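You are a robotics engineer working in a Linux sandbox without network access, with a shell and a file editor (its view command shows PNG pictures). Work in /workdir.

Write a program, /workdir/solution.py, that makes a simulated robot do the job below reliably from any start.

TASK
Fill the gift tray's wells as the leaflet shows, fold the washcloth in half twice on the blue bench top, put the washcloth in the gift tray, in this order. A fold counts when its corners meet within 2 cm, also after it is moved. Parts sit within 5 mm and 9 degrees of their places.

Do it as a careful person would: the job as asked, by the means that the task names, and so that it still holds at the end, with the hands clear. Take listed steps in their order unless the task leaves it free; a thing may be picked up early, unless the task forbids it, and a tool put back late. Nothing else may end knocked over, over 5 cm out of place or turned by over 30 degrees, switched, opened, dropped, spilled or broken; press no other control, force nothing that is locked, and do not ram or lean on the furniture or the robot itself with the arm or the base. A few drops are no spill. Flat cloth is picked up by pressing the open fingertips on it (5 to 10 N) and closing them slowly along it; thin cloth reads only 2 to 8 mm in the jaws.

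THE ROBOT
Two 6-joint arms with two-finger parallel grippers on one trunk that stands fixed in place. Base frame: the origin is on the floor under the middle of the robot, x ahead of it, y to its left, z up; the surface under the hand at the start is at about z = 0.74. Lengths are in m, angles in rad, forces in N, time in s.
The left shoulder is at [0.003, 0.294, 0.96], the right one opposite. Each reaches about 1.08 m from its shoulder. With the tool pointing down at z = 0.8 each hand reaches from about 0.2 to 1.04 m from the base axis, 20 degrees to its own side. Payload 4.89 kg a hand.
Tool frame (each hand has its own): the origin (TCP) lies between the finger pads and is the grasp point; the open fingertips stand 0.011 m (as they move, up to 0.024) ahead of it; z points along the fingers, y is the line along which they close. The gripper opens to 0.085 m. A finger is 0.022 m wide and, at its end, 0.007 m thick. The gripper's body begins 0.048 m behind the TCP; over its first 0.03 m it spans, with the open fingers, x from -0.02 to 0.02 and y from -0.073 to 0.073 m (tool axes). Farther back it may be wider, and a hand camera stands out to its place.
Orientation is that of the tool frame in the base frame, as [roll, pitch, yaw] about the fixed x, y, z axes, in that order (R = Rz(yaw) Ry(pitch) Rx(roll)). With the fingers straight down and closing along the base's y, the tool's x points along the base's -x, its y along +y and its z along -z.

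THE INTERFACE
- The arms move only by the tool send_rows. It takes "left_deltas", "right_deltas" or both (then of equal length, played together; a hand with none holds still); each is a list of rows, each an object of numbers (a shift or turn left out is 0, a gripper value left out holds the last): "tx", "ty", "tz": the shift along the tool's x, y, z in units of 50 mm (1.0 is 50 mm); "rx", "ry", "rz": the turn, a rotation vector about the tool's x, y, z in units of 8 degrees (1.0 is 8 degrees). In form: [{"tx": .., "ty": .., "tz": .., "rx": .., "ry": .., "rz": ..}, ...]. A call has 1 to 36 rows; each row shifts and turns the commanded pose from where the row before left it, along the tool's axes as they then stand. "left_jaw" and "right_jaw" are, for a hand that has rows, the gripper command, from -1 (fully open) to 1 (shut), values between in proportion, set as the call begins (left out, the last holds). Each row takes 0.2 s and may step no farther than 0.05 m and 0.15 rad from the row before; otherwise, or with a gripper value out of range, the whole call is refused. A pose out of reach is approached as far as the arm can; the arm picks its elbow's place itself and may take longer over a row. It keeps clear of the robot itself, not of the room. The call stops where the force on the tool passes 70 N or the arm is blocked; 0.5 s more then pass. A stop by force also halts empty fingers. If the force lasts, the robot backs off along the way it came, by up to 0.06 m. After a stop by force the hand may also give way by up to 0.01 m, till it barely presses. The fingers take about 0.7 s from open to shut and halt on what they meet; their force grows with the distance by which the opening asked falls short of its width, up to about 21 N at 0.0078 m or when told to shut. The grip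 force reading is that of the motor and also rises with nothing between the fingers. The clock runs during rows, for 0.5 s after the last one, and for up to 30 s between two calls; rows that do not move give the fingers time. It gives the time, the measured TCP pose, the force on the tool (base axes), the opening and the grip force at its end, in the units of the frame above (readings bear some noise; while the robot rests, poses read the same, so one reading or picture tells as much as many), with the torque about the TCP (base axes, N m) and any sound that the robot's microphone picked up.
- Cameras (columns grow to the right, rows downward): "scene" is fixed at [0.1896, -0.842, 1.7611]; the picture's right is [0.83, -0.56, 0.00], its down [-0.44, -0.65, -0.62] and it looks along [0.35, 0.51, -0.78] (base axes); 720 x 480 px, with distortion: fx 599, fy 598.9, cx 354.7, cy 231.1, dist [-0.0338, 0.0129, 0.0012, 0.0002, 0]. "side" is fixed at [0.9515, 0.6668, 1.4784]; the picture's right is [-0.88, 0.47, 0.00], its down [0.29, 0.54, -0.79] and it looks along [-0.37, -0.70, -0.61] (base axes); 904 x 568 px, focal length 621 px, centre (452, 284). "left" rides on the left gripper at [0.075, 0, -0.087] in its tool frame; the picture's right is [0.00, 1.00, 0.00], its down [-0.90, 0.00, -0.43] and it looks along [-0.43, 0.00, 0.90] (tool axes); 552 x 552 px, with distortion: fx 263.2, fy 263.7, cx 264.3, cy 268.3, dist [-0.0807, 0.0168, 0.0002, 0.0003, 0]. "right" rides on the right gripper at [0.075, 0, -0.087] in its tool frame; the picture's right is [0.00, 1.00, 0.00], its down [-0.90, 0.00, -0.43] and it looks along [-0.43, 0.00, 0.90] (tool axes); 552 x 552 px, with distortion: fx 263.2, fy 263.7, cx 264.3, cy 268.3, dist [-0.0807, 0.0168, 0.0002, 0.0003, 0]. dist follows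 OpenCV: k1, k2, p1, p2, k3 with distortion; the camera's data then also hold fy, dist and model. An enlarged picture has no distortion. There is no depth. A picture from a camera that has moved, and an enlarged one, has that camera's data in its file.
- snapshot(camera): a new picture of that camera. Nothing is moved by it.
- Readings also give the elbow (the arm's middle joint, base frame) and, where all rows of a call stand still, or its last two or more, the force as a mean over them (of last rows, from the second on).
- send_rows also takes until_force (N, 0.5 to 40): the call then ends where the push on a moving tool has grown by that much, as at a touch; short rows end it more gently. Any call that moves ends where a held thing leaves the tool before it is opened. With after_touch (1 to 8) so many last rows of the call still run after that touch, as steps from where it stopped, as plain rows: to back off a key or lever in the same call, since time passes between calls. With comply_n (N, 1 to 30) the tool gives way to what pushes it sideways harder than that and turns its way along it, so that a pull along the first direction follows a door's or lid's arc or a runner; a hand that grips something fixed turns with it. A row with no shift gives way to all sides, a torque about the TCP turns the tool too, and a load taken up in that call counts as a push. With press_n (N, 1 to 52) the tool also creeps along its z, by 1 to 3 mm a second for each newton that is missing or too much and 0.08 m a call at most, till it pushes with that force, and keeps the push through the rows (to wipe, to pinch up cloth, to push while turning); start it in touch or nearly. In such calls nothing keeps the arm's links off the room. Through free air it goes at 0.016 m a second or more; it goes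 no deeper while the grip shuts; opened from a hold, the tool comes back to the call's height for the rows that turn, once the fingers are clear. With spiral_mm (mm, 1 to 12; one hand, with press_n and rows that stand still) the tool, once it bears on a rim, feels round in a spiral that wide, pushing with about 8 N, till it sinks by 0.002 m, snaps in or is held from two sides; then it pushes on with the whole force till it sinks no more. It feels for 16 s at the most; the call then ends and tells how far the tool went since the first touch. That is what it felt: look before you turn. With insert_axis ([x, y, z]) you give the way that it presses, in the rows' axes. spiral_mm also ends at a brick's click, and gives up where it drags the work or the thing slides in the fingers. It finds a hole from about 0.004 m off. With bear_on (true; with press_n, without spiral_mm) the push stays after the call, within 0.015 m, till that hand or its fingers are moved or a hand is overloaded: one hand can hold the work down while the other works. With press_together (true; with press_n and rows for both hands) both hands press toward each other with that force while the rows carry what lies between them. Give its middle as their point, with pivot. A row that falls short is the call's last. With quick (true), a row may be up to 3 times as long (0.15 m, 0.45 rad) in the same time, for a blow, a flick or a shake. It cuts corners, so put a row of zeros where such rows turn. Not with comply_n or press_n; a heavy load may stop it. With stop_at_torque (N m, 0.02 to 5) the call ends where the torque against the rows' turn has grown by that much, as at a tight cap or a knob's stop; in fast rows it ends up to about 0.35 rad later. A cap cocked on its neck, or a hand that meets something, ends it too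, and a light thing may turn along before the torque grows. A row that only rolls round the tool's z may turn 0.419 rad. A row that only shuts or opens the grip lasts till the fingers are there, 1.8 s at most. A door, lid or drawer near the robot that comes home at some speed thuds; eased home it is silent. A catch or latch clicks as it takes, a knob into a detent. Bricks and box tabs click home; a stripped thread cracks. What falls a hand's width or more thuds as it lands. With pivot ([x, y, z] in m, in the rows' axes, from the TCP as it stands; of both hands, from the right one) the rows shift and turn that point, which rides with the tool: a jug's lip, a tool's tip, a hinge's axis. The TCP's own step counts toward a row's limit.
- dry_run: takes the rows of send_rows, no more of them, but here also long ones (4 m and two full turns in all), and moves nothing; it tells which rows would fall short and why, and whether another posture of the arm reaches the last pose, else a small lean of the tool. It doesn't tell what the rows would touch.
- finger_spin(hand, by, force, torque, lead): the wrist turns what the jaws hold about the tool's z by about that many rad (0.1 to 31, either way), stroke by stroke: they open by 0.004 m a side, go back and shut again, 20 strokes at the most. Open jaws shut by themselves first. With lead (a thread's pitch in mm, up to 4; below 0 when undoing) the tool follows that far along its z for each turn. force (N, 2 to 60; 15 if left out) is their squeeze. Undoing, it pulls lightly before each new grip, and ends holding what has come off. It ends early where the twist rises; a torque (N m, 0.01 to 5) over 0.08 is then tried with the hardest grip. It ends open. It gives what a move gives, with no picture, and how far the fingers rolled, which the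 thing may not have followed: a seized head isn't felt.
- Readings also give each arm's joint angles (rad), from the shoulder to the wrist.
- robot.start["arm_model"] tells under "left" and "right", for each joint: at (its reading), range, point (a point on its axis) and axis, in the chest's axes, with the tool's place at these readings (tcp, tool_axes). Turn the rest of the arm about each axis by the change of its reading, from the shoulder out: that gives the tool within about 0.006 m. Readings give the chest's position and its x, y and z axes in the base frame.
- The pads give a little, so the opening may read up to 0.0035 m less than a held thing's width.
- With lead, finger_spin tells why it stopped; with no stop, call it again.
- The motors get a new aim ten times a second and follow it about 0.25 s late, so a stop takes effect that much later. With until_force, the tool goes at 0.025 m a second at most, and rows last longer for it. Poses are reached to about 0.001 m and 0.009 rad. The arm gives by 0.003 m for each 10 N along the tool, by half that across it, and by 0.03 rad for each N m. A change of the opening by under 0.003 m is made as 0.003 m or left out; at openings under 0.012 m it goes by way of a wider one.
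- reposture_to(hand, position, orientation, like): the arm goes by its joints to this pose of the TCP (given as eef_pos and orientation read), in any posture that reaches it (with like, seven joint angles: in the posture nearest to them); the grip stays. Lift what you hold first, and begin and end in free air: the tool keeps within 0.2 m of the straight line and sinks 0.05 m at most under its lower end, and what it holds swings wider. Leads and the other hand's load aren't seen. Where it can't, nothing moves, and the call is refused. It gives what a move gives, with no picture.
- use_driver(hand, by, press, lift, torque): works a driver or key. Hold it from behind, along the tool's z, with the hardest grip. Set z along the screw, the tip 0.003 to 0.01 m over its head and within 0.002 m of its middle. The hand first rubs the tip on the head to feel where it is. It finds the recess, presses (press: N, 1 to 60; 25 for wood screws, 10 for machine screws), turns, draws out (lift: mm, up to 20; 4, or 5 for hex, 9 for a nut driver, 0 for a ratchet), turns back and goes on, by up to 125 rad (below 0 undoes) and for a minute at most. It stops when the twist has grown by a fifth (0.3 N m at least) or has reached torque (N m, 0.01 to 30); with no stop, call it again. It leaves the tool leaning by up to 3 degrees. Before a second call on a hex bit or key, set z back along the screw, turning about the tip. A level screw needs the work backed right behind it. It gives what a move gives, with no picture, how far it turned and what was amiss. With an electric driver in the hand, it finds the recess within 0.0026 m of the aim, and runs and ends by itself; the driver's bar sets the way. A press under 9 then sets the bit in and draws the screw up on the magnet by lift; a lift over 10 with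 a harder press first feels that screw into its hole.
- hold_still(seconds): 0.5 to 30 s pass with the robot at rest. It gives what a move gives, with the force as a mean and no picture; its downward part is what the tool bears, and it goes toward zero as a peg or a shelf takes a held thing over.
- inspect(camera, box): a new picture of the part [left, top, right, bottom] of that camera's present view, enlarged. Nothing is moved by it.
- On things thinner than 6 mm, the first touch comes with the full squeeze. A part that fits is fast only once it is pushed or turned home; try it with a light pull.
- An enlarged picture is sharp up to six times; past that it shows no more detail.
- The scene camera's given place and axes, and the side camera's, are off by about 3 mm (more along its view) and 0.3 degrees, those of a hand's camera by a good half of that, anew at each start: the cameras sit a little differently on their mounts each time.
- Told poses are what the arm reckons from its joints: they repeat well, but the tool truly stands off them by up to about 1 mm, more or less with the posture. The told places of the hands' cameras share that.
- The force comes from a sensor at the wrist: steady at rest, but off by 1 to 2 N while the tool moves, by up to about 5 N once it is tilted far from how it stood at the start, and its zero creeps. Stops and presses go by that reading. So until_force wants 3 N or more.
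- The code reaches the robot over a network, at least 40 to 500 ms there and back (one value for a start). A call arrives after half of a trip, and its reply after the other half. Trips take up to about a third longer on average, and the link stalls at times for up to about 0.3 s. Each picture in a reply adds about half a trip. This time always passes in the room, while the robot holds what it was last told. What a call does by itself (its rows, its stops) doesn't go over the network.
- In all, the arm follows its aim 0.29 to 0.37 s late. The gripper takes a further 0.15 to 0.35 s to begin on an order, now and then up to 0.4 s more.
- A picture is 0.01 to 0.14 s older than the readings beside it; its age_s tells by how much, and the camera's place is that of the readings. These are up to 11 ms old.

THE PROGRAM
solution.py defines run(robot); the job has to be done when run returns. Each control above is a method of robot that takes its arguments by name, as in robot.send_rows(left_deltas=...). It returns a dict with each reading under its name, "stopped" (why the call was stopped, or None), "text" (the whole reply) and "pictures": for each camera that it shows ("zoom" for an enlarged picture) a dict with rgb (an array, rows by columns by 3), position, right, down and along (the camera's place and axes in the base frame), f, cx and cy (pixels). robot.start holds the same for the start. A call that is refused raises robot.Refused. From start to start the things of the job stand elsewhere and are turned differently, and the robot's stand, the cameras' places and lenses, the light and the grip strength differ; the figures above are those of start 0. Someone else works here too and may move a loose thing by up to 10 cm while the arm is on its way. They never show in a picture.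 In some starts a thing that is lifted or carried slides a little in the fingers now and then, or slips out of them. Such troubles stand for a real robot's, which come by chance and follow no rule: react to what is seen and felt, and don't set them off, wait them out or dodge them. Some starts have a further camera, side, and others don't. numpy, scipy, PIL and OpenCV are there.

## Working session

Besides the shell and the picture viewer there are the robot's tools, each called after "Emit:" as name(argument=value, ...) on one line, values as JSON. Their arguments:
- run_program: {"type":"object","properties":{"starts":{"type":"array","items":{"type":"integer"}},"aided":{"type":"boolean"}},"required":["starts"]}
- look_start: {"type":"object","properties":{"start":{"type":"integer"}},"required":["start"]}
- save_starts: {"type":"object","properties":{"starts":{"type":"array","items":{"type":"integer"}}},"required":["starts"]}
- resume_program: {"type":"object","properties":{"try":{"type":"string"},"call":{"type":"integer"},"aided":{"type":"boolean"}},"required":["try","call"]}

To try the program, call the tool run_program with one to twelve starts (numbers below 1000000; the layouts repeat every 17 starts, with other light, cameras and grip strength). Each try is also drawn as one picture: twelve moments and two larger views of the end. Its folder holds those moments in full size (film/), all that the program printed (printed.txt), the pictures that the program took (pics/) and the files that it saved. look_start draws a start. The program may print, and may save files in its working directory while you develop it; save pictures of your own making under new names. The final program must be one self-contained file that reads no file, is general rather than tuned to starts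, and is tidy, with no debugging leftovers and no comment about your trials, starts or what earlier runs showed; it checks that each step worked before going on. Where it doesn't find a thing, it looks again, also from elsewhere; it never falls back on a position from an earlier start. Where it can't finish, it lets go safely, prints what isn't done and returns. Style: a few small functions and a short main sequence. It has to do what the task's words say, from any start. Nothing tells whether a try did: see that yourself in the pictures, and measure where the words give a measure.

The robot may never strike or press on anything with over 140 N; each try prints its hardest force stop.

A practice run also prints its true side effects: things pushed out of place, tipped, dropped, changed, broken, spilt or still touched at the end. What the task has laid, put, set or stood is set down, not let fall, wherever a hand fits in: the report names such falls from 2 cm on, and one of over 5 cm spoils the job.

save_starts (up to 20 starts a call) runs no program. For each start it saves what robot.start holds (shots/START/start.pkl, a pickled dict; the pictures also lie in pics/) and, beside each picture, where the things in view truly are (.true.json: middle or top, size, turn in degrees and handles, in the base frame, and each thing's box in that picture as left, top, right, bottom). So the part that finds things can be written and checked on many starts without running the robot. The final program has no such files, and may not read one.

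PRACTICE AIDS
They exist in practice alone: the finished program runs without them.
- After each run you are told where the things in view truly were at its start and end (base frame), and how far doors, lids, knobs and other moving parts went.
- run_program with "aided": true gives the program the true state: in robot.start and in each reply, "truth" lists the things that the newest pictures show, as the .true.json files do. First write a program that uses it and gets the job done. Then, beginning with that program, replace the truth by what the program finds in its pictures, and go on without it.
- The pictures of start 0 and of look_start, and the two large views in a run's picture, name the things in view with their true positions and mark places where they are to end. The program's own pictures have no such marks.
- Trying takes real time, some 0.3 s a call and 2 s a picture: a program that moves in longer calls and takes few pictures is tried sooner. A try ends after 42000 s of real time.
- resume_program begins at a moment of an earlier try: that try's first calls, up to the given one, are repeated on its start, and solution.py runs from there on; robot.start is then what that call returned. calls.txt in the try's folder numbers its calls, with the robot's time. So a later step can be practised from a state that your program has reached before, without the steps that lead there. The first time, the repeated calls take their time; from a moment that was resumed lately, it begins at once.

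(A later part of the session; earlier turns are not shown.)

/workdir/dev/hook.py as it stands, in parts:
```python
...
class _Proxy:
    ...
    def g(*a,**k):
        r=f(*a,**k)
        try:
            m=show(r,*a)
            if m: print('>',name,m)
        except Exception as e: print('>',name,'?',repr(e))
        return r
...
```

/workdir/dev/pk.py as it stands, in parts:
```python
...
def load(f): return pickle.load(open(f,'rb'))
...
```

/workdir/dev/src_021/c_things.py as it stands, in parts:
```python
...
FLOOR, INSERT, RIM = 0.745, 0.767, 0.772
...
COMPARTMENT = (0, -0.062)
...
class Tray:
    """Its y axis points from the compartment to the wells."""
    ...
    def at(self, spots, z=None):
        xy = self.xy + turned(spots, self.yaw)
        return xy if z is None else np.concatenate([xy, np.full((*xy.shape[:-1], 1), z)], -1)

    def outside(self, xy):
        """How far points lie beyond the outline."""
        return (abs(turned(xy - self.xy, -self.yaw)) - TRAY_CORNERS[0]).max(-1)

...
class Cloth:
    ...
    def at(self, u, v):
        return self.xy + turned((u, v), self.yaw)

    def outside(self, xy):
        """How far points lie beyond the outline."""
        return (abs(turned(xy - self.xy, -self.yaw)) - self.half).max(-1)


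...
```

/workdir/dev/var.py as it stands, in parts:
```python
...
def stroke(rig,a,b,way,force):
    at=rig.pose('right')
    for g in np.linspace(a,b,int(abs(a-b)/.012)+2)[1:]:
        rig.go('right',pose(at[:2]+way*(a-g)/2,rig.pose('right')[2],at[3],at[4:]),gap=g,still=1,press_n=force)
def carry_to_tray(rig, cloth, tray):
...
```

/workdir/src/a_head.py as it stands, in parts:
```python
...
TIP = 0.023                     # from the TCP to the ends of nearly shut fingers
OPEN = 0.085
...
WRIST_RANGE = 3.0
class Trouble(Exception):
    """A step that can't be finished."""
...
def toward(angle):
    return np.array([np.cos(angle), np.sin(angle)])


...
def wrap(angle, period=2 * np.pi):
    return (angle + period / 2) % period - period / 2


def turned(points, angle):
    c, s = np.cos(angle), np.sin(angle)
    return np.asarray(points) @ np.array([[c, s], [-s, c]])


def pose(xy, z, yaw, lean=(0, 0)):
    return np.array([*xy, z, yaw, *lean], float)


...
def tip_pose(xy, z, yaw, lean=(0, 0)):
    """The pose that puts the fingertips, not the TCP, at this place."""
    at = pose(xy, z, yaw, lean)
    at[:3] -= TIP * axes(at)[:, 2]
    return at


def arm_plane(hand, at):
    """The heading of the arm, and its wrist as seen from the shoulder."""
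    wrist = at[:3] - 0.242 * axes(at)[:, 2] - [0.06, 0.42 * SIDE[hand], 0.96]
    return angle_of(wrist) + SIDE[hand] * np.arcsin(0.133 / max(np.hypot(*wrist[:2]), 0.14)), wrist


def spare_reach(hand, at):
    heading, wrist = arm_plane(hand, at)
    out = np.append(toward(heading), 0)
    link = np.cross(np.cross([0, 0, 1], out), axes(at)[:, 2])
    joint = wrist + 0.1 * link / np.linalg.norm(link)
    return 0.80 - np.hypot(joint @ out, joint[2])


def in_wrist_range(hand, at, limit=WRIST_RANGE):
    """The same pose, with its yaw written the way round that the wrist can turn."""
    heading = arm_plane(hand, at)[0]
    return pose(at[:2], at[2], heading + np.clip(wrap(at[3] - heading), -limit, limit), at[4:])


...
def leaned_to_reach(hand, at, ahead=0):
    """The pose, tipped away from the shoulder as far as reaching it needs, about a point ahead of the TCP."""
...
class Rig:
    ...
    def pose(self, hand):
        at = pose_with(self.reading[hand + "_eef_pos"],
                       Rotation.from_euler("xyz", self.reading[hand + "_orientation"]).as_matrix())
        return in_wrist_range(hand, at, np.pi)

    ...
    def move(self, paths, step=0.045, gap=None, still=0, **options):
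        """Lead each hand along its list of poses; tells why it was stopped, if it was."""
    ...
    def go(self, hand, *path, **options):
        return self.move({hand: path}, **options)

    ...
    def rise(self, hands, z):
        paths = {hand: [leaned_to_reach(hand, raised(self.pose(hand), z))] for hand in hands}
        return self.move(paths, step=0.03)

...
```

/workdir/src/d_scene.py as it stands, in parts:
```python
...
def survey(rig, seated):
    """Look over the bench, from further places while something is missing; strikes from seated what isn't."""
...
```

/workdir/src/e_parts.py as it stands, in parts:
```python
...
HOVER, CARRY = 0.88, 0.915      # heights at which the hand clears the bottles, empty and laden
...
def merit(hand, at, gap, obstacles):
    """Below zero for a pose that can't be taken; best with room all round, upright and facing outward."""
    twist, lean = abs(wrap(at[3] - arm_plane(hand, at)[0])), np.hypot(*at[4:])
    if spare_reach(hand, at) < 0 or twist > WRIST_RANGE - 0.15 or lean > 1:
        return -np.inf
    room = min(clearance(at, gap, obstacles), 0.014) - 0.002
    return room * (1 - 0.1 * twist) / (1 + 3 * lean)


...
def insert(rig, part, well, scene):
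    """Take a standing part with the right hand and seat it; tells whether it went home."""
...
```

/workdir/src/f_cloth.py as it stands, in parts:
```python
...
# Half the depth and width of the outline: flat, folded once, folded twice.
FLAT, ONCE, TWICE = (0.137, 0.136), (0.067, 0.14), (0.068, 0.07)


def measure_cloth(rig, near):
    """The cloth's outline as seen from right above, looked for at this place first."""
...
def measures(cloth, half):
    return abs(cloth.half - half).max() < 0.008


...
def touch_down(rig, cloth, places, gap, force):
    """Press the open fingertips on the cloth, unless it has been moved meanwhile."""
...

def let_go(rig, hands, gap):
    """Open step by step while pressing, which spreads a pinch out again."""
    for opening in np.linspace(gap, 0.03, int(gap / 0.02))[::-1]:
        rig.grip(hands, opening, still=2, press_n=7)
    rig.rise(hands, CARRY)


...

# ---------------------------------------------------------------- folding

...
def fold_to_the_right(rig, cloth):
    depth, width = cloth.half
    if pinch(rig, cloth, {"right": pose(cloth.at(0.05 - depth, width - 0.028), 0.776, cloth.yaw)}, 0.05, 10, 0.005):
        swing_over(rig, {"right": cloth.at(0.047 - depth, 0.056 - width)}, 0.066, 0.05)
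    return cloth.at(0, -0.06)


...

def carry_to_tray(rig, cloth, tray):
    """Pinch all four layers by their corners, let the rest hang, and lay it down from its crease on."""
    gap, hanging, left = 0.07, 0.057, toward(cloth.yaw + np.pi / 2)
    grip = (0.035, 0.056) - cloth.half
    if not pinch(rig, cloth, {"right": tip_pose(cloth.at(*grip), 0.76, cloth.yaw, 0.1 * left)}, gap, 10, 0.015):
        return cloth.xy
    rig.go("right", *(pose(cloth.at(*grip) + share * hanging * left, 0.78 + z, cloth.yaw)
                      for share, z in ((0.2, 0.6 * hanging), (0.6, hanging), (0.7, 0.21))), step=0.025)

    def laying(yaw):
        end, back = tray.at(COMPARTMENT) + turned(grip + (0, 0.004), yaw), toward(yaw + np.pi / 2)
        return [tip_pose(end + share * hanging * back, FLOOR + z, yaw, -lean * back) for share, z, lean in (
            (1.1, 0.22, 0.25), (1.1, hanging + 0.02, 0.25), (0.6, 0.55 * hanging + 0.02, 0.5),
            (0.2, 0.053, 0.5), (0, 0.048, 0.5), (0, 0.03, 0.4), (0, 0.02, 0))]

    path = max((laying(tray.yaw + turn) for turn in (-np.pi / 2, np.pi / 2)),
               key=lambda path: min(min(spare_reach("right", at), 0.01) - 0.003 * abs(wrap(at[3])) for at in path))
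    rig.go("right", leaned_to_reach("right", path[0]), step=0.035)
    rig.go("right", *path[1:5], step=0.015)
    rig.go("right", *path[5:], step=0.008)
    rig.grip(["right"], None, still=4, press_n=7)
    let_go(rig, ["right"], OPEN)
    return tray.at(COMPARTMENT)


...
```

```bash
cd /workdir && cat > dev/t30.py <<'E'
import sys,json,glob,numpy as np
sys.path.insert(0,'/workdir'); 
ns={}; exec(''.join(open(f).read() for f in sorted(glob.glob('/workdir/src/*.py'))),ns); globals().update(ns)
for s in range(17):
    T={}
    for f in glob.glob('/workdir/shots/%d/pics/*.true.json'%s):
        d=json.load(open(f)); d=d['things'] if isinstance(d,dict) and 'things' in d else d
        for t in d: T[t['name']+('_top' if 'top' in t else '')]=t
    t=T['gift tray']; tray=Tray(np.array(t['centre'][:2]),np.radians(t['yaw']))
    gap=.085; hanging=0.14-.0635-(gap-.016)/2; grip=np.array((.055,.0635))-TWICE
    def laying(yaw):
        end, back = tray.at(COMPARTMENT) + turned(grip + (0, 0.004+1.25*(gap-.018)/2), yaw), toward(yaw + np.pi / 2)
        return [tip_pose(end + share * hanging * back, FLOOR + z, yaw, -lean * back) for share, z, lean in (
            (1.1, 0.22, 0.25), (1.1, hanging + 0.02, 0.25), (0.6, 0.55 * hanging + 0.02, 0.5),
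            (0.2, 0.053, 0.5), (0, 0.048, 0.5), (0, 0.03, 0.4), (0, 0.02, 0))]
    print(s,np.round(tray.at(COMPARTMENT),2),t['yaw'],*['| %4.0f %s'%(np.degrees(wrap(tray.yaw+turn)),[round(spare_reach('right',a)*1e3) for a in laying(tray.yaw+turn)]) for turn in (-np.pi/2,np.pi/2)])
print(hanging)
E
python3 dev/t30.py
```

```text
0 [ 0.7  -0.63] 25.0 |  -65 [72, 117, 81, 94, 102, 127, 216] |  115 [270, 324, 353, 343, 339, 325, 256]
1 [ 0.72 -0.49] -100.0 |  170 [168, 218, 213, 216, 218, 225, 234] |  -10 [178, 227, 219, 224, 227, 235, 255]
2 [ 0.83 -0.5 ] 66.0 |  -24 [35, 75, 58, 65, 70, 84, 128] |  156 [101, 144, 153, 151, 151, 149, 128]
3 [ 0.8  -0.47] 42.0 |  -48 [9, 50, 16, 28, 36, 59, 144] |  132 [197, 245, 272, 262, 258, 245, 180]
4 [ 0.69 -0.44] -83.0 | -173 [170, 221, 206, 212, 216, 229, 263] |    7 [244, 297, 299, 301, 302, 305, 302]
5 [ 0.74 -0.26] 160.0 |   70 [282, 334, 364, 351, 345, 330, 248] | -110 [17, 59, 18, 32, 40, 67, 167]
6 [ 0.83 -0.51] 30.0 |  -60 [-35, 4, -34, -21, -13, 13, 108] |  120 [190, 235, 267, 255, 249, 234, 156]
7 [ 0.9  -0.32] 77.0 |  -13 [-30, 8, -11, -3, 2, 16, 63] |  167 [49, 88, 99, 96, 95, 92, 66]
8 [ 0.66 -0.49] -43.0 | -133 [108, 156, 117, 130, 138, 165, 263] |   47 [360, 422, 452, 440, 434, 420, 342]
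9 [ 0.8  -0.37] 157.0 |   67 [251, 299, 332, 318, 311, 294, 206] | -113 [-30, 10, -33, -19, -10, 18, 123]
10 [ 0.58 -0.44] -8.0 |  -98 [171, 225, 180, 195, 204, 235, 351] |   82 [458, 542, 590, 571, 562, 540, 434]
11 [ 0.76 -0.4 ] -53.0 | -143 [44, 87, 56, 67, 73, 95, 170] |   37 [238, 287, 307, 299, 296, 288, 237]
12 [ 0.72 -0.43] 136.0 |   46 [304, 359, 385, 374, 369, 358, 289] | -134 [69, 115, 78, 90, 98, 123, 213]
13 [ 0.74 -0.46] -168.0 |  102 [311, 366, 407, 390, 382, 362, 263] |  -78 [29, 73, 28, 43, 52, 82, 193]
14 [ 0.8  -0.35] 143.0 |   53 [232, 279, 305, 294, 289, 277, 206] | -127 [-10, 31, -6, 6, 14, 39, 129]
15 [ 0.81 -0.37] 172.0 |   82 [253, 300, 338, 321, 312, 293, 194] |  -98 [-49, -10, -56, -40, -32, -2, 111]
16 [ 0.74 -0.39] -49.0 | -139 [60, 104, 71, 82, 89, 112, 191] |   41 [266, 317, 339, 331, 327, 318, 261]
0.04200000000000001
```

```bash
cd /workdir && python3 - <<'E'
import re,ast,sys,numpy as np,glob
for d in sorted(glob.glob('/workdir/runs/024_start*'),key=lambda f:int(f.split('start')[-1])//17%12):
    L=open(d+'/log.txt').read().split('\n'); o=[]
    for i,l in enumerate(L):
        if l.startswith('> pinch'): k=len(o)-1
        m=re.search(r'carry_to_tray(\S*) (\d+) .*r (\[.*?\]) g(\S+) F(\[.*?\])',l)
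        if not m: continue
        c=next(x for x in L[i:i+4] if x.startswith('     cloth')); C=np.array(ast.literal_eval(c[11:c.index(']]')+2]),float)
        o.append((np.array(ast.literal_eval(m[3]))*1e3,C))
    w=o[-3][0][:2]-o[k+5][0][:2]; v=-w/np.linalg.norm(w)
    s=int(d.split('start')[-1]); print(s,'v%d'%(s//17%12),end=' ')
    for j in (k+3,k+4):
        p,C=o[j]; print('| z%.0f'%(p[2]-745),' '.join('%d/%d'%((C[q,:2]-p[:2])@v,C[q,2]-745) for q in (1,2,3,0)),end=' ')
    print()
E
```

```text
2652 v0 | z69 -37/23 -41/35 -43/41 -34/58 | z45 -29/3 -31/9 -33/14 -26/22 
2672 v1 | z67 -31/16 -41/30 -41/39 -34/56 | z45 -29/3 -30/8 -33/13 -26/22 
2692 v2 | z68 -29/17 -34/32 -38/37 -27/55 | z47 -30/3 -28/14 -29/19 -19/24 
2712 v3 | z69 -32/21 -40/32 -41/41 -33/56 | z45 -27/3 -29/8 -30/14 -24/22 
2732 v4 | z69 -30/20 -41/34 -43/43 -39/64 | z46 -25/7 -30/16 -35/19 -33/30 
2752 v5 | z68 -24/20 -34/30 -36/43 -39/61 | z45 -27/3 -28/8 -28/14 -34/23 
2755 v6 | z69 -26/13 -39/20 -38/34 -41/62 | z47 -26/3 -34/6 -32/11 -37/28 
2775 v7 | z68 -22/3 -40/16 -47/34 -36/55 | z46 -9/1 -37/6 -36/13 -24/20 
2795 v8 | z69 30/22 35/34 39/39 24/46 | z67 -52/8 -59/22 -64/39 -53/64 
2815 v9 | z69 -35/21 -40/32 -44/37 -30/55 | z46 -30/3 -31/8 -34/13 -21/23 
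2835 v10 | z68 -37/22 -42/32 -42/38 -36/57 | z47 -28/3 -32/8 -35/15 -28/25 
2855 v11 | z69 -31/17 -38/29 -39/38 -26/58 | z46 -28/3 -29/10 -30/15 -17/26 
```

```bash
cd /workdir && python3 - <<'E'
import re,ast,glob,numpy as np
n=0
for f in sorted(glob.glob('runs/*/log.txt')):
    L=open(f).read()
    T=[ast.literal_eval(m) for m in re.findall(r'> survey tray (\[.*?\])',L)]
    if len(T)<2: continue
    n+=1; T=np.array(T); d=np.linalg.norm(np.diff(T,axis=0),axis=1)
    P=[ast.literal_eval(m) for m in re.findall(r'> survey tray .*? parts (\{.*\})',L)]
    mv=[(i,c) for i in range(len(P)-1) for c in P[i] if c in P[i+1] and np.hypot(P[i][c][0]-P[i+1][c][0],P[i][c][1]-P[i+1][c][1])>20]
    if d.max()>12 or 'lies_as_measured False' in L: print(f,'tray',d.max().round(),d.argmax(),len(d),'cloth moved' if 'lies_as_measured False' in L else '')
print(n)
E
grep -l -i -E 'slip|slid|moved by|someone' runs/*/printed.txt runs/*/calls.txt runs/*/log.txt | head; grep -h TEXT runs/02[1-4]*/log.txt | sed 's/[-0-9.]\+/N/g' | sort | uniq -c | sort -rn | head -12
```

```text
runs/010_start21/log.txt
runs/010_start38/log.txt
runs/010_start4/log.txt
runs/010_start55/log.txt
runs/010_start72/log.txt
runs/010_start89/log.txt
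runs/021_start2008/log.txt
runs/021_start2009/log.txt
runs/021_start2012/log.txt
runs/021_start2016/log.txt
     11    TEXT heard: thud
      4    TEXT the right tool went since the first touch: [N, N, N]Traceback (most recent call last):
  File "<stdin>", line 8, in <module>
    return _convert(node_or_string)
    return dict(zip(map(_convert, node.keys),
                    map(_convert, node.values)))
    return list(map(_convert, node.elts))
    return _convert_signed_num(node)
    return _convert_num(node)
    _raise_malformed_node(node)
    ~~~~~~~~~~~~~~~~~~~~~^^^^^^
    raise ValueError(msg + f': {node!r}')
ValueError: malformed node or string on line 1: <ast.Call object at 0x7ff0a07f4390>
```

```bash
cd /workdir && python3 - <<'E'
import re,ast,glob,numpy as np
n=0
for f in sorted(glob.glob('runs/*/log.txt')):
    L=open(f).read()
    T=[ast.literal_eval(m) for m in re.findall(r'> survey tray (\[.*?\])',L)]
    if len(T)<2: continue
    n+=1; T=np.array(T); d=np.linalg.norm(np.diff(T,axis=0),axis=1)
    P=[eval(m) for m in re.findall(r'> survey tray .*? parts (\{.*\})',L)]
    mv=[(i,c) for i in range(len(P)-1) for c in P[i] if c in P[i+1] and np.hypot(P[i][c][0]-P[i+1][c][0],P[i][c][1]-P[i+1][c][1])>20]
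    if d.max()>12 or 'lies_as_measured False' in L or (mv and f>'runs/02'): print(f,'tray',d.max().round(),d.argmax(),len(d),'cloth moved' if 'lies_as_measured False' in L else '',mv)
print(n)
E
```

```text
runs/015_start10/log.txt tray 1.0 0 2 cloth moved []
runs/015_start11/log.txt tray 5.0 0 2 cloth moved []
runs/015_start3/log.txt tray 2.0 0 2 cloth moved []
runs/015_start8/log.txt tray 2.0 0 2 cloth moved []
runs/021_start2006/log.txt tray 3.0 0 13  [(1, 'pink'), (3, 'blue'), (4, 'blue'), (5, 'blue'), (9, 'green')]
runs/021_start2007/log.txt tray 3.0 0 31  [(1, 'pink'), (2, 'pink'), (3, 'pink'), (4, 'pink'), (5, 'pink'), (7, 'pink'), (8, 'pink'), (10, 'pink'), (12, 'blue'), (13, 'blue'), (14, 'blue'), (15, 'blue'), (17, 'blue'), (18, 'blue'), (19, 'blue'), (20, 'blue'), (21, 'blue'), (22, 'blue'), (23, 'blue'), (24, 'blue'), (25, 'blue'), (26, 'blue'), (27, 'blue'), (29, 'blue')]
runs/021_start2008/log.txt tray 5.0 0 13  [(1, 'pink'), (3, 'blue'), (5, 'yellow'), (8, 'green'), (10, 'red')]
runs/021_start2009/log.txt tray 5.0 12 17  [(1, 'pink'), (2, 'pink'), (3, 'pink'), (5, 'blue'), (9, 'purple'), (11, 'green'), (14, 'red')]
runs/021_start2011/log.txt tray 2.0 18 24  [(1, 'pink'), (3, 'blue'), (5, 'blue'), (6, 'blue'), (7, 'blue'), (8, 'blue'), (9, 'blue'), (10, 'blue'), (11, 'blue'), (12, 'blue'), (15, 'yellow'), (17, 'purple'), (19, 'green'), (21, 'red')]
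runs/021_start2012/log.txt tray 4.0 0 14  [(1, 'pink'), (3, 'blue'), (5, 'yellow'), (7, 'purple'), (9, 'green')]
runs/021_start2013/log.txt tray 3.0 0 13  [(1, 'pink'), (3, 'blue'), (5, 'yellow'), (7, 'purple'), (9, 'green'), (11, 'red')]
runs/021_start2016/log.txt tray 3.0 0 13  [(1, 'pink'), (3, 'blue'), (5, 'yellow'), (7, 'purple'), (9, 'green')]
runs/021_start2019/log.txt tray 3.0 0 19  [(1, 'pink'), (2, 'pink'), (3, 'pink'), (5, 'blue'), (6, 'blue'), (7, 'blue'), (8, 'blue'), (9, 'blue'), (10, 'blue'), (11, 'blue'), (16, 'red')]
runs/021_start2020/log.txt tray 1.0 0 13  [(1, 'pink'), (3, 'blue'), (5, 'yellow'), (7, 'purple'), (8, 'purple')]
runs/021_start2022/log.txt tray 1.0 4 40  [(1, 'pink'), (3, 'blue'), (4, 'blue'), (5, 'blue'), (6, 'blue'), (7, 'blue'), (8, 'blue'), (9, 'blue'), (10, 'blue'), (11, 'blue'), (12, 'blue'), (13, 'blue'), (14, 'blue'), (15, 'blue'), (16, 'blue'), (17, 'blue'), (18, 'blue'), (19, 'blue'), (20, 'blue'), (21, 'blue'), (22, 'blue'), (23, 'blue'), (24, 'blue'), (25, 'blue'), (26, 'blue'), (27, 'blue'), (28, 'blue'), (29, 'blue'), (30, 'blue'), (31, 'blue'), (32, 'blue'), (33, 'blue'), (34, 'blue'), (35, 'blue'), (36, 'blue'), (37, 'blue'), (38, 'blue'), (39, 'blue')]
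runs/024_start2795/log.txt tray 18.0 2 6  []
81
```

```bash
cd /workdir && python3 - <<'E'
p='src/f_cloth.py'; s=open(p).read()
a=s.index('def let_go('); b=s.index('# ---------------------------------------------------------------- folding')
s=s[:a]+'''def stroke(rig, hands, start, end, force, drift):
    """Change the opening step by step while pressing; with a drift of one half, one finger stays put."""
    places = {hand: rig.pose(hand) for hand in hands}
    for gap in np.linspace(start, end, int(abs(start - end) / 0.013) + 2)[1:]:
        shift = drift * (start - max(gap, RIDGE))
        rig.move({hand: [pose(at[:2] + turned((0, shift), at[3]), rig.pose(hand)[2], at[3])]
                  for hand, at in places.items()}, gap=gap, still=1 if gap else 2, press_n=force)


def pinch(rig, cloth, places, gap, force, least, drift=0):
    """Gather the cloth between the fingers; tells whether each hand holds at least this much."""
    if not touch_down(rig, cloth, places, gap, force):
        return False
    stroke(rig, places, gap, 0, force, drift)
    if all(rig.gap(hand) > least for hand in places):
        return True
    stroke(rig, places, RIDGE, gap, force, drift)
    rig.rise(places, CARRY)
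    return False


'''+s[b:]
s=s.replace('''FLAT, ONCE, TWICE = (0.137, 0.136), (0.067, 0.14), (0.068, 0.07)
''','''FLAT, ONCE, TWICE = (0.137, 0.136), (0.067, 0.14), (0.068, 0.07)
RIDGE = 0.018                   # the opening of fingers that hold four layers
''')
s=s.replace("0.056 - width)}, 0.066, 0.05)","0.06 - width)}, 0.067, 0.05)")
a=s.index('def carry_to_tray(')
s=s[:a]+'''def laying_path(tray, grip):
    """Set the crease down first and the open edge last, across the compartment in the easier direction."""
    def path(yaw):
        end, back = tray.at(COMPARTMENT) + turned(grip + (0, 0.047), yaw), toward(yaw + np.pi / 2)
        return [tip_pose(end + behind * back, FLOOR + z, yaw, -lean * back) for behind, z, lean in (
            (0.046, 0.22, 0.25), (0.046, 0.065, 0.25), (0.025, 0.052, 0.5), (0.008, 0.055, 0.5),
            (0, 0.05, 0.5), (0, 0.03, 0.4), (0, 0.02, 0))]

    def ease(at):
        return min(spare_reach("right", at), WRIST_RANGE - 0.2 - twist("right", at), 0.01) - 0.003 * twist("right", at)

    best = max((path(tray.yaw + turn) for turn in (-np.pi / 2, np.pi / 2)), key=lambda path: min(map(ease, path)))
    return [leaned_to_reach("right", at, TIP) for at in best]


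def carry_to_tray(rig, cloth, tray):
    """Pinch all four layers along their open edge, lay them in the tray and smooth the pinch out again."""
    grip = (0.055, 0.0625) - cloth.half
    if not pinch(rig, cloth, {"right": tip_pose(cloth.at(*grip), 0.76, cloth.yaw)}, OPEN, 10, 0.016, drift=0.5):
        return cloth.xy
    here = rig.pose("right")[:2]
    rig.go("right", *(pose(here + turned((0, v), cloth.yaw), z, cloth.yaw)
                      for v, z in ((0.008, 0.805), (0.025, 0.822), (0.03, 0.99))), step=0.025)
    path = laying_path(tray, grip)
    rig.go("right", path[0], step=0.035)
    rig.go("right", *path[1:5], step=0.015)
    rig.go("right", *path[5:], step=0.008)
    rig.grip(["right"], None, still=4, press_n=11)
    stroke(rig, ["right"], RIDGE, OPEN, 11, drift=0.65)
    rig.rise(["right"], CARRY)
    return tray.at(COMPARTMENT)


def put_in_tray(rig, cloth, seated):
    for _ in range(4):
        tray = survey(rig, seated).tray
        cloth = measure_cloth(rig, carry_to_tray(rig, cloth, tray))
        if not measures(cloth, TWICE):
            raise Trouble("the washcloth's folds have shifted")
        if np.linalg.norm(cloth.xy - tray.at(COMPARTMENT)) < 0.035:
            return
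        if tray.outside(cloth.xy) < 0.05:
            raise Trouble("the washcloth lies over the tray's rim")
    raise Trouble("can't pinch all layers of the washcloth")
'''
open(p,'w').write(s)
p='src/a_head.py'; s=open(p).read()
s=s.replace('''def in_wrist_range(''','''def twist(hand, at):
    """How far the wrist has to turn from its middle."""
    return abs(wrap(at[3] - arm_plane(hand, at)[0]))


def in_wrist_range(''')
open(p,'w').write(s)
p='src/e_parts.py'; s=open(p).read()
s=s.replace('''    twist, lean = abs(wrap(at[3] - arm_plane(hand, at)[0])), np.hypot(*at[4:])
    if spare_reach(hand, at) < 0 or twist > WRIST_RANGE - 0.15 or lean > 1:''','''    turn, lean = twist(hand, at), np.hypot(*at[4:])
    if spare_reach(hand, at) < 0 or turn > WRIST_RANGE - 0.15 or lean > 1:''').replace("(1 - 0.1 * twist)","(1 - 0.1 * turn)")
open(p,'w').write(s)
E
grep -n "let_go\|twist" src/*.py; cat build.sh; ./build.sh dev/hook.py; python3 - <<'E'
import sys,json,glob,numpy as np
ns={}; exec(''.join(open(f).read() for f in sorted(glob.glob('/workdir/src/*.py'))),ns); globals().update(ns)
worst=[]
for x in np.arange(.55,.95,.05):
  for y in np.arange(-.65,-.24,.1):
    for yaw in np.radians(np.arange(0,180,10)):
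        tray=Tray(np.array([x,y])-turned(COMPARTMENT,yaw),yaw)
        P=laying_path(tray,np.array((.055,.0625))-TWICE)
        worst.append((np.hypot(*P[-1][4:]),max(np.hypot(*p[4:]) for p in P),max(twist('right',p) for p in P),x,y,np.degrees(yaw)))
w=np.array(worst); print(np.round(w[np.argsort(-w[:,0])[:6]],2), w[:,2].max(), (w[:,0]>0).mean(), w[:,1].max())
E
```

```text
src/a_head.py:85:def twist(hand, at):
src/e_parts.py:19:    turn, lean = twist(hand, at), np.hypot(*at[4:])
src/f_cloth.py:159:        return min(spare_reach("right", at), WRIST_RANGE - 0.2 - twist("right", at), 0.01) - 0.003 * twist("right", at)
#!/bin/bash
# usage: build.sh [extra files]
cd /workdir; python3 - "$@" <<'P'
import glob,sys
open('solution.py','w').write('\n\n\n'.join(open(f).read().strip() for f in sorted(glob.glob('src/*.py'))+sys.argv[1:])+'\n')
P
python3 -c "exec(open('/workdir/solution.py').read(),{'__name__':'x'})" && wc -l solution.py
1093 solution.py
[[ 0.    0.5   1.08  0.55 -0.65  0.  ]
 [ 0.    0.5   0.94  0.55 -0.65 10.  ]
 [ 0.    0.5   0.8   0.55 -0.65 20.  ]
 [ 0.    0.5   0.66  0.55 -0.65 30.  ]
 [ 0.    0.5   0.51  0.55 -0.65 40.  ]
 [ 0.    0.5   0.35  0.55 -0.65 50.  ]] 2.8110316506193502 0.0 0.5
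```

```bash
cd /workdir && python3 - <<'E'
p='src/f_cloth.py'; s=open(p).read()
s=s.replace("rig.pose(hand)[2], at[3])]\n","rig.pose(hand)[2], at[3], at[4:])]\n")
s=s.replace('''    def ease(at):
        return min(spare_reach("right", at), WRIST_RANGE - 0.2 - twist("right", at), 0.01) - 0.003 * twist("right", at)
''','''    def ease(at):
        turn = twist("right", at)
        return min(spare_reach("right", at), WRIST_RANGE - 0.2 - turn, 0.01) - 0.003 * turn
''')
s=s.replace('''    rig.go("right", path[0], step=0.035)
    rig.go("right", *path[1:5]''','''    rig.go("right", path[0], step=0.035)
    if rig.gap("right") < 0.002:
        return cloth.xy
    rig.go("right", *path[1:5]''')
open(p,'w').write(s)
E
./build.sh dev/hook.py
```

```text
1096 solution.py
```

Emit:
run_program(starts=[2007,2009,2010,2013,2014,2015,2016,2017,2018,2019,2021,2022], aided=true)

```text
start 2007: the program ran to its end; ended at 561 s after 258 calls; force stops 0; side effects: none; picture: runs/025_start2007/film.png
truly, at the start (base frame, m): gift tray middle [0.781, -0.505, 0.756], turned -100.0 degrees; shampoo miniature middle [0.709, 0.178, 0.784], turned 104.0 degrees; cologne miniature middle [0.691, 0.349, 0.784], turned -42.0 degrees; lotion miniature middle [0.584, 0.061, 0.784], turned -156.0 degrees; bath salt jar middle [0.656, 0.1, 0.766], turned -91.0 degrees; face cream jar middle [0.537, 0.153, 0.766], turned -90.0 degrees; body scrub jar middle [0.904, 0.226, 0.766], turned 43.0 degrees; washcloth middle [0.711, -0.12, 0.743], its own corners [[0.546, -0.014, 0.743], [0.604, -0.283, 0.743], [0.876, -0.227, 0.743], [0.819, 0.045, 0.744]], 100% lying open; blue bench top top [0.83, -0.15, 0.74], turned 90.0 degrees; gift tray top [0.719, -0.493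, 0.745], turned -100.0 degrees
truly, at the end (base frame, m): gift tray middle [0.781, -0.505, 0.756], turned -100.0 degrees; shampoo miniature middle [0.912, -0.468, 0.789], turned -101.0 degrees; cologne miniature middle [0.901, -0.526, 0.789], turned -101.0 degrees; lotion miniature middle [0.889, -0.586, 0.789], turned -99.0 degrees; bath salt jar middle [0.852, -0.456, 0.771], turned -99.0 degrees; face cream jar middle [0.842, -0.516, 0.771], turned -100.0 degrees; body scrub jar middle [0.831, -0.575, 0.771], turned -102.0 degrees; washcloth middle [0.719, -0.488, 0.76], its own corners [[0.65, -0.536, 0.77], [0.645, -0.534, 0.748], [0.645, -0.543, 0.756], [0.642, -0.543, 0.762]], 25% lying open; blue bench top top [0.83, -0.15, 0.74], turned 90.0 degrees; gift tray top [0.719, -0.493, 0.745], turned -100.0 degrees

start 2009: the program ran to its end; ended at 1163 s after 558 calls; force stops 0; side effects: none; picture: runs/025_start2009/film.png
truly, at the start (base frame, m): gift tray middle [0.762, -0.426, 0.756], turned 42.0 degrees; shampoo miniature middle [0.946, 0.25, 0.784], turned 91.0 degrees; cologne miniature middle [0.695, 0.367, 0.784], turned -143.0 degrees; lotion miniature middle [0.68, 0.201, 0.784], turned 59.0 degrees; bath salt jar middle [0.617, 0.42, 0.766], turned 10.0 degrees; face cream jar middle [0.741, 0.289, 0.766], turned -21.0 degrees; body scrub jar middle [0.883, 0.451, 0.766], turned 89.0 degrees; washcloth middle [0.746, 0.0, 0.743], its own corners [[0.593, 0.12, 0.743], [0.626, -0.153, 0.743], [0.901, -0.121, 0.743], [0.869, 0.154, 0.744]], 100% lying open; blue bench top top [0.88, 0.0, 0.74], turned 90.0 degrees; gift tray top [0.804, -0.472, 0.745], turned 42.0 degrees
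truly, at the end (base frame, m): gift tray middle [0.762, -0.424, 0.756], turned 41.0 degrees; shampoo miniature middle [0.637, -0.37, 0.789], turned 39.0 degrees; cologne miniature middle [0.682, -0.331, 0.789], turned 43.0 degrees; lotion miniature middle [0.728, -0.292, 0.789], turned 38.0 degrees; bath salt jar middle [0.676, -0.415, 0.771], turned 39.0 degrees; face cream jar middle [0.721, -0.376, 0.771], turned 39.0 degrees; body scrub jar middle [0.768, -0.337, 0.771], turned 38.0 degrees; washcloth middle [0.801, -0.469, 0.761], its own corners [[0.721, -0.453, 0.765], [0.715, -0.463, 0.748], [0.714, -0.465, 0.755], [0.71, -0.462, 0.762]], 24% lying open; blue bench top top [0.88, 0.0, 0.74], turned 90.0 degrees; gift tray top [0.803, -0.471, 0.745], turned 41.0 degrees

start 2010: the program ran to its end; ended at 854 s after 407 calls; force stops 0; side effects: none; picture: runs/025_start2010/film.png
truly, at the start (base frame, m): gift tray middle [0.747, -0.436, 0.756], turned -83.0 degrees; shampoo miniature middle [0.529, 0.3, 0.784], turned -137.0 degrees; cologne miniature middle [0.714, 0.325, 0.784], turned 45.0 degrees; lotion miniature middle [0.569, 0.429, 0.784], turned -84.0 degrees; bath salt jar middle [0.608, 0.309, 0.766], turned -20.0 degrees; face cream jar middle [0.708, 0.516, 0.766], turned -34.0 degrees; body scrub jar middle [0.579, 0.492, 0.766], turned -85.0 degrees; washcloth middle [0.697, 0.028, 0.743], its own corners [[0.564, 0.171, 0.743], [0.554, -0.104, 0.743], [0.832, -0.116, 0.743], [0.843, 0.162, 0.744]], 100% lying open; blue bench top top [0.83, 0.05, 0.74], turned 90.0 degrees; gift tray top [0.685, -0.443, 0.745], turned -83.0 degrees
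truly, at the end (base frame, m): gift tray middle [0.748, -0.429, 0.756], turned -85.0 degrees; shampoo miniature middle [0.865, -0.357, 0.789], turned -85.0 degrees; cologne miniature middle [0.869, -0.419, 0.789], turned -87.0 degrees; lotion miniature middle [0.876, -0.478, 0.789], turned -85.0 degrees; bath salt jar middle [0.806, -0.363, 0.771], turned -85.0 degrees; face cream jar middle [0.811, -0.423, 0.771], turned -83.0 degrees; body scrub jar middle [0.816, -0.482, 0.771], turned -84.0 degrees; washcloth middle [0.683, -0.435, 0.757], its own corners [[0.629, -0.499, 0.77], [0.629, -0.512, 0.748], [0.629, -0.512, 0.757], [0.627, -0.513, 0.764]], 26% lying open; blue bench top top [0.83, 0.05, 0.74], turned 90.0 degrees; gift tray top [0.686, -0.435, 0.745], turned -85.0 degrees

start 2013: the program ran to its end; ended at 881 s after 425 calls; force stops 0; side effects: none; picture: runs/025_start2013/film.png
truly, at the start (base frame, m): gift tray middle [0.835, -0.302, 0.756], turned 77.0 degrees; shampoo miniature middle [0.804, 0.331, 0.784], turned -96.0 degrees; cologne miniature middle [0.844, 0.239, 0.784], turned -106.0 degrees; lotion miniature middle [0.661, 0.296, 0.784], turned -179.0 degrees; bath salt jar middle [0.688, 0.369, 0.766], turned -107.0 degrees; face cream jar middle [0.723, 0.512, 0.766], turned -85.0 degrees; body scrub jar middle [0.694, 0.439, 0.766], turned 29.0 degrees; washcloth middle [0.825, 0.083, 0.743], its own corners [[0.668, 0.199, 0.743], [0.71, -0.073, 0.743], [0.984, -0.032, 0.743], [0.942, 0.242, 0.744]], 100% lying open; blue bench top top [0.93, 0.0, 0.74], turned 90.0 degrees; gift tray top [0.896, -0.316, 0.745], turned 77.0 degrees
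truly, at the end (base frame, m): gift tray middle [0.832, -0.299, 0.756], turned 78.0 degrees; shampoo miniature middle [0.699, -0.333, 0.789], turned 77.0 degrees; cologne miniature middle [0.712, -0.272, 0.789], turned 78.0 degrees; lotion miniature middle [0.726, -0.215, 0.789], turned 79.0 degrees; bath salt jar middle [0.759, -0.345, 0.771], turned 79.0 degrees; face cream jar middle [0.773, -0.285, 0.771], turned 73.0 degrees; body scrub jar middle [0.783, -0.226, 0.771], turned 75.0 degrees; washcloth middle [0.888, -0.314, 0.759], its own corners [[0.814, -0.35, 0.768], [0.814, -0.361, 0.748], [0.815, -0.363, 0.756], [0.809, -0.364, 0.762]], 24% lying open; blue bench top top [0.93, 0.0, 0.74], turned 90.0 degrees; gift tray top [0.893, -0.313, 0.745], turned 78.0 degrees

start 2014: the program ran to its end; ended at 604 s after 308 calls; force stops 0; side effects: none; picture: runs/025_start2014/film.png
truly, at the start (base frame, m): gift tray middle [0.706, -0.44, 0.756], turned -43.0 degrees; shampoo miniature middle [0.738, 0.401, 0.784], turned 89.0 degrees; cologne miniature middle [0.535, 0.064, 0.784], turned 117.0 degrees; lotion miniature middle [0.666, 0.13, 0.784], turned -119.0 degrees; bath salt jar middle [0.576, 0.144, 0.766], turned -24.0 degrees; face cream jar middle [0.71, 0.213, 0.766], turned 80.0 degrees; body scrub jar middle [0.569, 0.242, 0.766], turned -158.0 degrees; washcloth middle [0.71, -0.096, 0.743], its own corners [[0.534, -0.012, 0.743], [0.626, -0.272, 0.743], [0.888, -0.181, 0.743], [0.797, 0.082, 0.744]], 100% lying open; blue bench top top [0.83, -0.1, 0.74], turned 90.0 degrees; gift tray top [0.664, -0.486, 0.745], turned -43.0 degrees
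truly, at the end (base frame, m): gift tray middle [0.703, -0.435, 0.756], turned -44.0 degrees; shampoo miniature middle [0.745, -0.304, 0.789], turned -43.0 degrees; cologne miniature middle [0.787, -0.347, 0.789], turned -41.0 degrees; lotion miniature middle [0.831, -0.389, 0.789], turned -48.0 degrees; bath salt jar middle [0.703, -0.349, 0.771], turned -44.0 degrees; face cream jar middle [0.746, -0.389, 0.771], turned -44.0 degrees; body scrub jar middle [0.789, -0.431, 0.771], turned -42.0 degrees; washcloth middle [0.658, -0.485, 0.761], its own corners [[0.648, -0.565, 0.769], [0.659, -0.574, 0.748], [0.658, -0.574, 0.757], [0.657, -0.576, 0.763]], 24% lying open; blue bench top top [0.83, -0.1, 0.74], turned 90.0 degrees; gift tray top [0.659, -0.479, 0.745], turned -44.0 degrees

start 2015: the program ran to its end; ended at 611 s after 292 calls; force stops 0; side effects: none; picture: runs/025_start2015/film.png
truly, at the start (base frame, m): gift tray middle [0.778, -0.426, 0.756], turned 157.0 degrees; shampoo miniature middle [0.754, 0.16, 0.784], turned -80.0 degrees; cologne miniature middle [0.655, 0.146, 0.784], turned -110.0 degrees; lotion miniature middle [0.75, 0.28, 0.784], turned 57.0 degrees; bath salt jar middle [0.828, 0.281, 0.766], turned -17.0 degrees; face cream jar middle [0.631, 0.215, 0.766], turned 175.0 degrees; body scrub jar middle [0.573, 0.426, 0.766], turned 56.0 degrees; washcloth middle [0.71, -0.02, 0.743], its own corners [[0.546, 0.086, 0.743], [0.604, -0.183, 0.743], [0.876, -0.127, 0.743], [0.819, 0.145, 0.744]], 100% lying open; blue bench top top [0.83, -0.05, 0.74], turned 90.0 degrees; gift tray top [0.802, -0.368, 0.745], turned 157.0 degrees
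truly, at the end (base frame, m): gift tray middle [0.782, -0.425, 0.756], turned 158.0 degrees; shampoo miniature middle [0.791, -0.561, 0.789], turned 160.0 degrees; cologne miniature middle [0.736, -0.538, 0.789], turned 159.0 degrees; lotion miniature middle [0.681, -0.514, 0.789], turned 157.0 degrees; bath salt jar middle [0.814, -0.505, 0.771], turned 158.0 degrees; face cream jar middle [0.758, -0.482, 0.771], turned 160.0 degrees; body scrub jar middle [0.703, -0.458, 0.771], turned 160.0 degrees; washcloth middle [0.804, -0.371, 0.757], its own corners [[0.836, -0.446, 0.77], [0.845, -0.455, 0.748], [0.845, -0.455, 0.757], [0.846, -0.457, 0.764]], 26% lying open; blue bench top top [0.83, -0.05, 0.74], turned 90.0 degrees; gift tray top [0.805, -0.367, 0.745], turned 158.0 degrees

start 2016: the program ran to its end; ended at 2141 s after 941 calls; force stops 0; side effects: none; picture: runs/025_start2016/film.png
truly, at the start (base frame, m): gift tray middle [0.587, -0.38, 0.756], turned -8.0 degrees; shampoo miniature middle [0.877, 0.334, 0.784], turned -30.0 degrees; cologne miniature middle [0.728, 0.356, 0.784], turned -122.0 degrees; lotion miniature middle [0.518, 0.384, 0.784], turned 87.0 degrees; bath salt jar middle [0.816, 0.424, 0.766], turned -155.0 degrees; face cream jar middle [0.683, 0.495, 0.766], turned 22.0 degrees; body scrub jar middle [0.673, 0.247, 0.766], turned -43.0 degrees; washcloth middle [0.598, -0.007, 0.743], its own corners [[0.433, 0.096, 0.743], [0.495, -0.172, 0.743], [0.766, -0.111, 0.743], [0.704, 0.16, 0.744]], 100% lying open; blue bench top top [0.73, 0.0, 0.74], turned 90.0 degrees; gift tray top [0.578, -0.442, 0.745], turned -8.0 degrees; leaflet middle [0.883, 0.018, 0.873], turned -89.0 degrees
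truly, at the end (base frame, m): gift tray middle [0.587, -0.38, 0.756], turned -8.0 degrees; shampoo miniature middle [0.593, 0.181, 0.784], turned 51.0 degrees; cologne miniature middle [0.728, 0.356, 0.784], turned -122.0 degrees; lotion miniature middle [0.518, 0.384, 0.784], turned 87.0 degrees; bath salt jar middle [0.816, 0.424, 0.766], turned -155.0 degrees; face cream jar middle [0.683, 0.495, 0.766], turned 22.0 degrees; body scrub jar middle [0.673, 0.247, 0.766], turned -43.0 degrees; washcloth middle [0.598, -0.007, 0.743], its own corners [[0.433, 0.096, 0.743], [0.495, -0.172, 0.743], [0.766, -0.111, 0.743], [0.704, 0.16, 0.744]], 100% lying open; blue bench top top [0.73, 0.0, 0.74], turned 90.0 degrees; gift tray top [0.578, -0.442, 0.745], turned -8.0 degrees

start 2017: the program ran to its end; ended at 662 s after 324 calls; force stops 0; side effects: none; picture: runs/025_start2017/film.png
truly, at the start (base frame, m): gift tray middle [0.814, -0.359, 0.756], turned -53.0 degrees; shampoo miniature middle [0.696, 0.26, 0.784], turned -87.0 degrees; cologne miniature middle [0.802, 0.494, 0.784], turned 107.0 degrees; lotion miniature middle [0.642, 0.313, 0.784], turned 68.0 degrees; bath salt jar middle [0.851, 0.314, 0.766], turned -19.0 degrees; face cream jar middle [0.774, 0.28, 0.766], turned 162.0 degrees; body scrub jar middle [0.886, 0.389, 0.766], turned 17.0 degrees; washcloth middle [0.713, 0.058, 0.743], its own corners [[0.559, 0.177, 0.743], [0.593, -0.096, 0.743], [0.869, -0.063, 0.743], [0.836, 0.213, 0.744]], 100% lying open; blue bench top top [0.88, 0.05, 0.74], turned 90.0 degrees; gift tray top [0.765, -0.397, 0.745], turned -53.0 degrees
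truly, at the end (base frame, m): gift tray middle [0.815, -0.359, 0.756], turned -53.0 degrees; shampoo miniature middle [0.874, -0.237, 0.789], turned -51.0 degrees; cologne miniature middle [0.912, -0.285, 0.789], turned -53.0 degrees; lotion miniature middle [0.948, -0.332, 0.789], turned -53.0 degrees; bath salt jar middle [0.827, -0.274, 0.771], turned -49.0 degrees; face cream jar middle [0.864, -0.322, 0.771], turned -55.0 degrees; body scrub jar middle [0.901, -0.369, 0.771], turned -50.0 degrees; washcloth middle [0.761, -0.401, 0.761], its own corners [[0.749, -0.482, 0.766], [0.754, -0.489, 0.748], [0.757, -0.491, 0.756], [0.756, -0.493, 0.762]], 24% lying open; blue bench top top [0.88, 0.05, 0.74], turned 90.0 degrees; gift tray top [0.765, -0.397, 0.745], turned -53.0 degrees

start 2018: the program ran to its end; ended at 545 s after 286 calls; force stops 0; side effects: none; picture: runs/025_start2018/film.png
truly, at the start (base frame, m): gift tray middle [0.675, -0.471, 0.756], turned 136.0 degrees; shampoo miniature middle [0.815, 0.19, 0.784], turned -142.0 degrees; cologne miniature middle [0.799, 0.383, 0.784], turned -73.0 degrees; lotion miniature middle [0.642, 0.342, 0.784], turned -166.0 degrees; bath salt jar middle [0.608, 0.147, 0.766], turned -112.0 degrees; face cream jar middle [0.538, 0.314, 0.766], turned 57.0 degrees; body scrub jar middle [0.781, 0.255, 0.766], turned 7.0 degrees; washcloth middle [0.704, -0.021, 0.743], its own corners [[0.539, 0.082, 0.743], [0.6, -0.186, 0.743], [0.871, -0.126, 0.743], [0.811, 0.146, 0.744]], 100% lying open; blue bench top top [0.78, -0.1, 0.74], turned 90.0 degrees; gift tray top [0.718, -0.426, 0.745], turned 136.0 degrees; leaflet middle [1.004, -0.083, 0.873], turned -89.0 degrees
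truly, at the end (base frame, m): gift tray middle [0.677, -0.47, 0.756], turned 135.0 degrees; shampoo miniature middle [0.635, -0.599, 0.789], turned 137.0 degrees; cologne miniature middle [0.591, -0.556, 0.789], turned 136.0 degrees; lotion miniature middle [0.549, -0.513, 0.789], turned 137.0 degrees; bath salt jar middle [0.677, -0.557, 0.771], turned 134.0 degrees; face cream jar middle [0.633, -0.513, 0.771], turned 138.0 degrees; body scrub jar middle [0.592, -0.47, 0.771], turned 137.0 degrees; washcloth middle [0.716, -0.427, 0.757], its own corners [[0.716, -0.51, 0.771], [0.721, -0.521, 0.748], [0.725, -0.522, 0.758], [0.723, -0.522, 0.763]], 26% lying open; blue bench top top [0.78, -0.1, 0.74], turned 90.0 degrees; gift tray top [0.722, -0.426, 0.745], turned 135.0 degrees

start 2019: the program ran to its end; ended at 720 s after 342 calls; force stops 0; side effects: none; picture: runs/025_start2019/film.png
truly, at the start (base frame, m): gift tray middle [0.752, -0.518, 0.756], turned -168.0 degrees; shampoo miniature middle [0.747, 0.211, 0.784], turned -40.0 degrees; cologne miniature middle [0.855, 0.144, 0.784], turned 28.0 degrees; lotion miniature middle [0.675, 0.137, 0.784], turned 100.0 degrees; bath salt jar middle [0.574, 0.087, 0.766], turned -29.0 degrees; face cream jar middle [0.629, 0.209, 0.766], turned 112.0 degrees; body scrub jar middle [0.543, 0.257, 0.766], turned -51.0 degrees; washcloth middle [0.66, -0.12, 0.743], its own corners [[0.496, -0.015, 0.743], [0.554, -0.284, 0.743], [0.826, -0.227, 0.743], [0.769, 0.045, 0.744]], 100% lying open; blue bench top top [0.78, -0.15, 0.74], turned 90.0 degrees; gift tray top [0.739, -0.457, 0.745], turned -168.0 degrees
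truly, at the end (base frame, m): gift tray middle [0.753, -0.518, 0.756], turned -168.0 degrees; shampoo miniature middle [0.838, -0.625, 0.789], turned -167.0 degrees; cologne miniature middle [0.779, -0.637, 0.789], turned -170.0 degrees; lotion miniature middle [0.72, -0.65, 0.789], turned -168.0 degrees; bath salt jar middle [0.824, -0.567, 0.771], turned -167.0 degrees; face cream jar middle [0.765, -0.58, 0.771], turned -166.0 degrees; body scrub jar middle [0.708, -0.592, 0.771], turned -167.0 degrees; washcloth middle [0.743, -0.456, 0.766], its own corners [[0.68, -0.41, 0.764], [0.72, -0.405, 0.748], [0.692, -0.403, 0.751], [0.674, -0.407, 0.748]], 21% lying open; blue bench top top [0.78, -0.15, 0.74], turned 90.0 degrees; gift tray top [0.739, -0.457, 0.745], turned -168.0 degrees

start 2021: the program ran to its end; ended at 711 s after 303 calls; force stops 0; side effects: none; picture: runs/025_start2021/film.png
truly, at the start (base frame, m): gift tray middle [0.805, -0.43, 0.756], turned 172.0 degrees; shampoo miniature middle [0.689, 0.249, 0.784], turned -13.0 degrees; cologne miniature middle [0.76, 0.185, 0.784], turned -43.0 degrees; lotion miniature middle [0.72, 0.352, 0.784], turned -45.0 degrees; bath salt jar middle [0.59, 0.273, 0.766], turned -119.0 degrees; face cream jar middle [0.944, 0.354, 0.766], turned 53.0 degrees; body scrub jar middle [0.634, 0.34, 0.766], turned -2.0 degrees; washcloth middle [0.76, -0.02, 0.743], its own corners [[0.596, 0.085, 0.743], [0.654, -0.184, 0.743], [0.926, -0.127, 0.743], [0.869, 0.145, 0.744]], 100% lying open; blue bench top top [0.88, -0.05, 0.74], turned 90.0 degrees; gift tray top [0.814, -0.368, 0.745], turned 172.0 degrees; leaflet middle [1.061, 0.0, 0.873], turned -87.0 degrees
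truly, at the end (base frame, m): gift tray middle [0.806, -0.43, 0.756], turned 172.0 degrees; shampoo miniature middle [0.849, -0.56, 0.789], turned 171.0 degrees; cologne miniature middle [0.79, -0.552, 0.789], turned 171.0 degrees; lotion miniature middle [0.731, -0.543, 0.789], turned 175.0 degrees; bath salt jar middle [0.858, -0.5, 0.771], turned 173.0 degrees; face cream jar middle [0.797, -0.492, 0.771], turned 171.0 degrees; body scrub jar middle [0.738, -0.483, 0.771], turned 170.0 degrees; washcloth middle [0.809, -0.373, 0.757], its own corners [[0.855, -0.44, 0.769], [0.869, -0.444, 0.748], [0.866, -0.445, 0.757], [0.867, -0.447, 0.764]], 26% lying open; blue bench top top [0.88, -0.05, 0.74], turned 90.0 degrees; gift tray top [0.814, -0.368, 0.745], turned 172.0 degrees

start 2022: the program ran to its end; ended at 620 s after 325 calls; force stops 0; side effects: none; picture: runs/025_start2022/film.png
truly, at the start (base frame, m): gift tray middle [0.788, -0.347, 0.756], turned -49.0 degrees; shampoo miniature middle [0.78, 0.277, 0.784], turned 165.0 degrees; cologne miniature middle [0.588, 0.336, 0.784], turned -143.0 degrees; lotion miniature middle [0.608, 0.485, 0.784], turned 52.0 degrees; bath salt jar middle [0.699, 0.426, 0.766], turned 80.0 degrees; face cream jar middle [0.792, 0.413, 0.766], turned 43.0 degrees; body scrub jar middle [0.903, 0.329, 0.766], turned -131.0 degrees; washcloth middle [0.784, 0.036, 0.743], its own corners [[0.621, 0.142, 0.743], [0.678, -0.127, 0.743], [0.95, -0.071, 0.743], [0.893, 0.201, 0.744]], 100% lying open; blue bench top top [0.88, 0.05, 0.74], turned 90.0 degrees; gift tray top [0.741, -0.388, 0.745], turned -49.0 degrees
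truly, at the end (base frame, m): gift tray middle [0.788, -0.347, 0.756], turned -49.0 degrees; shampoo miniature middle [0.842, -0.223, 0.789], turned -48.0 degrees; cologne miniature middle [0.88, -0.266, 0.789], turned -47.0 degrees; lotion miniature middle [0.919, -0.313, 0.789], turned -48.0 degrees; bath salt jar middle [0.797, -0.262, 0.771], turned -50.0 degrees; face cream jar middle [0.835, -0.306, 0.771], turned -50.0 degrees; body scrub jar middle [0.874, -0.35, 0.771], turned -50.0 degrees; washcloth middle [0.734, -0.39, 0.761], its own corners [[0.719, -0.469, 0.766], [0.726, -0.479, 0.748], [0.724, -0.478, 0.755], [0.725, -0.48, 0.763]], 24% lying open; blue bench top top [0.88, 0.05, 0.74], turned 90.0 degrees; gift tray top [0.741, -0.388, 0.745], turned -49.0 degrees
```

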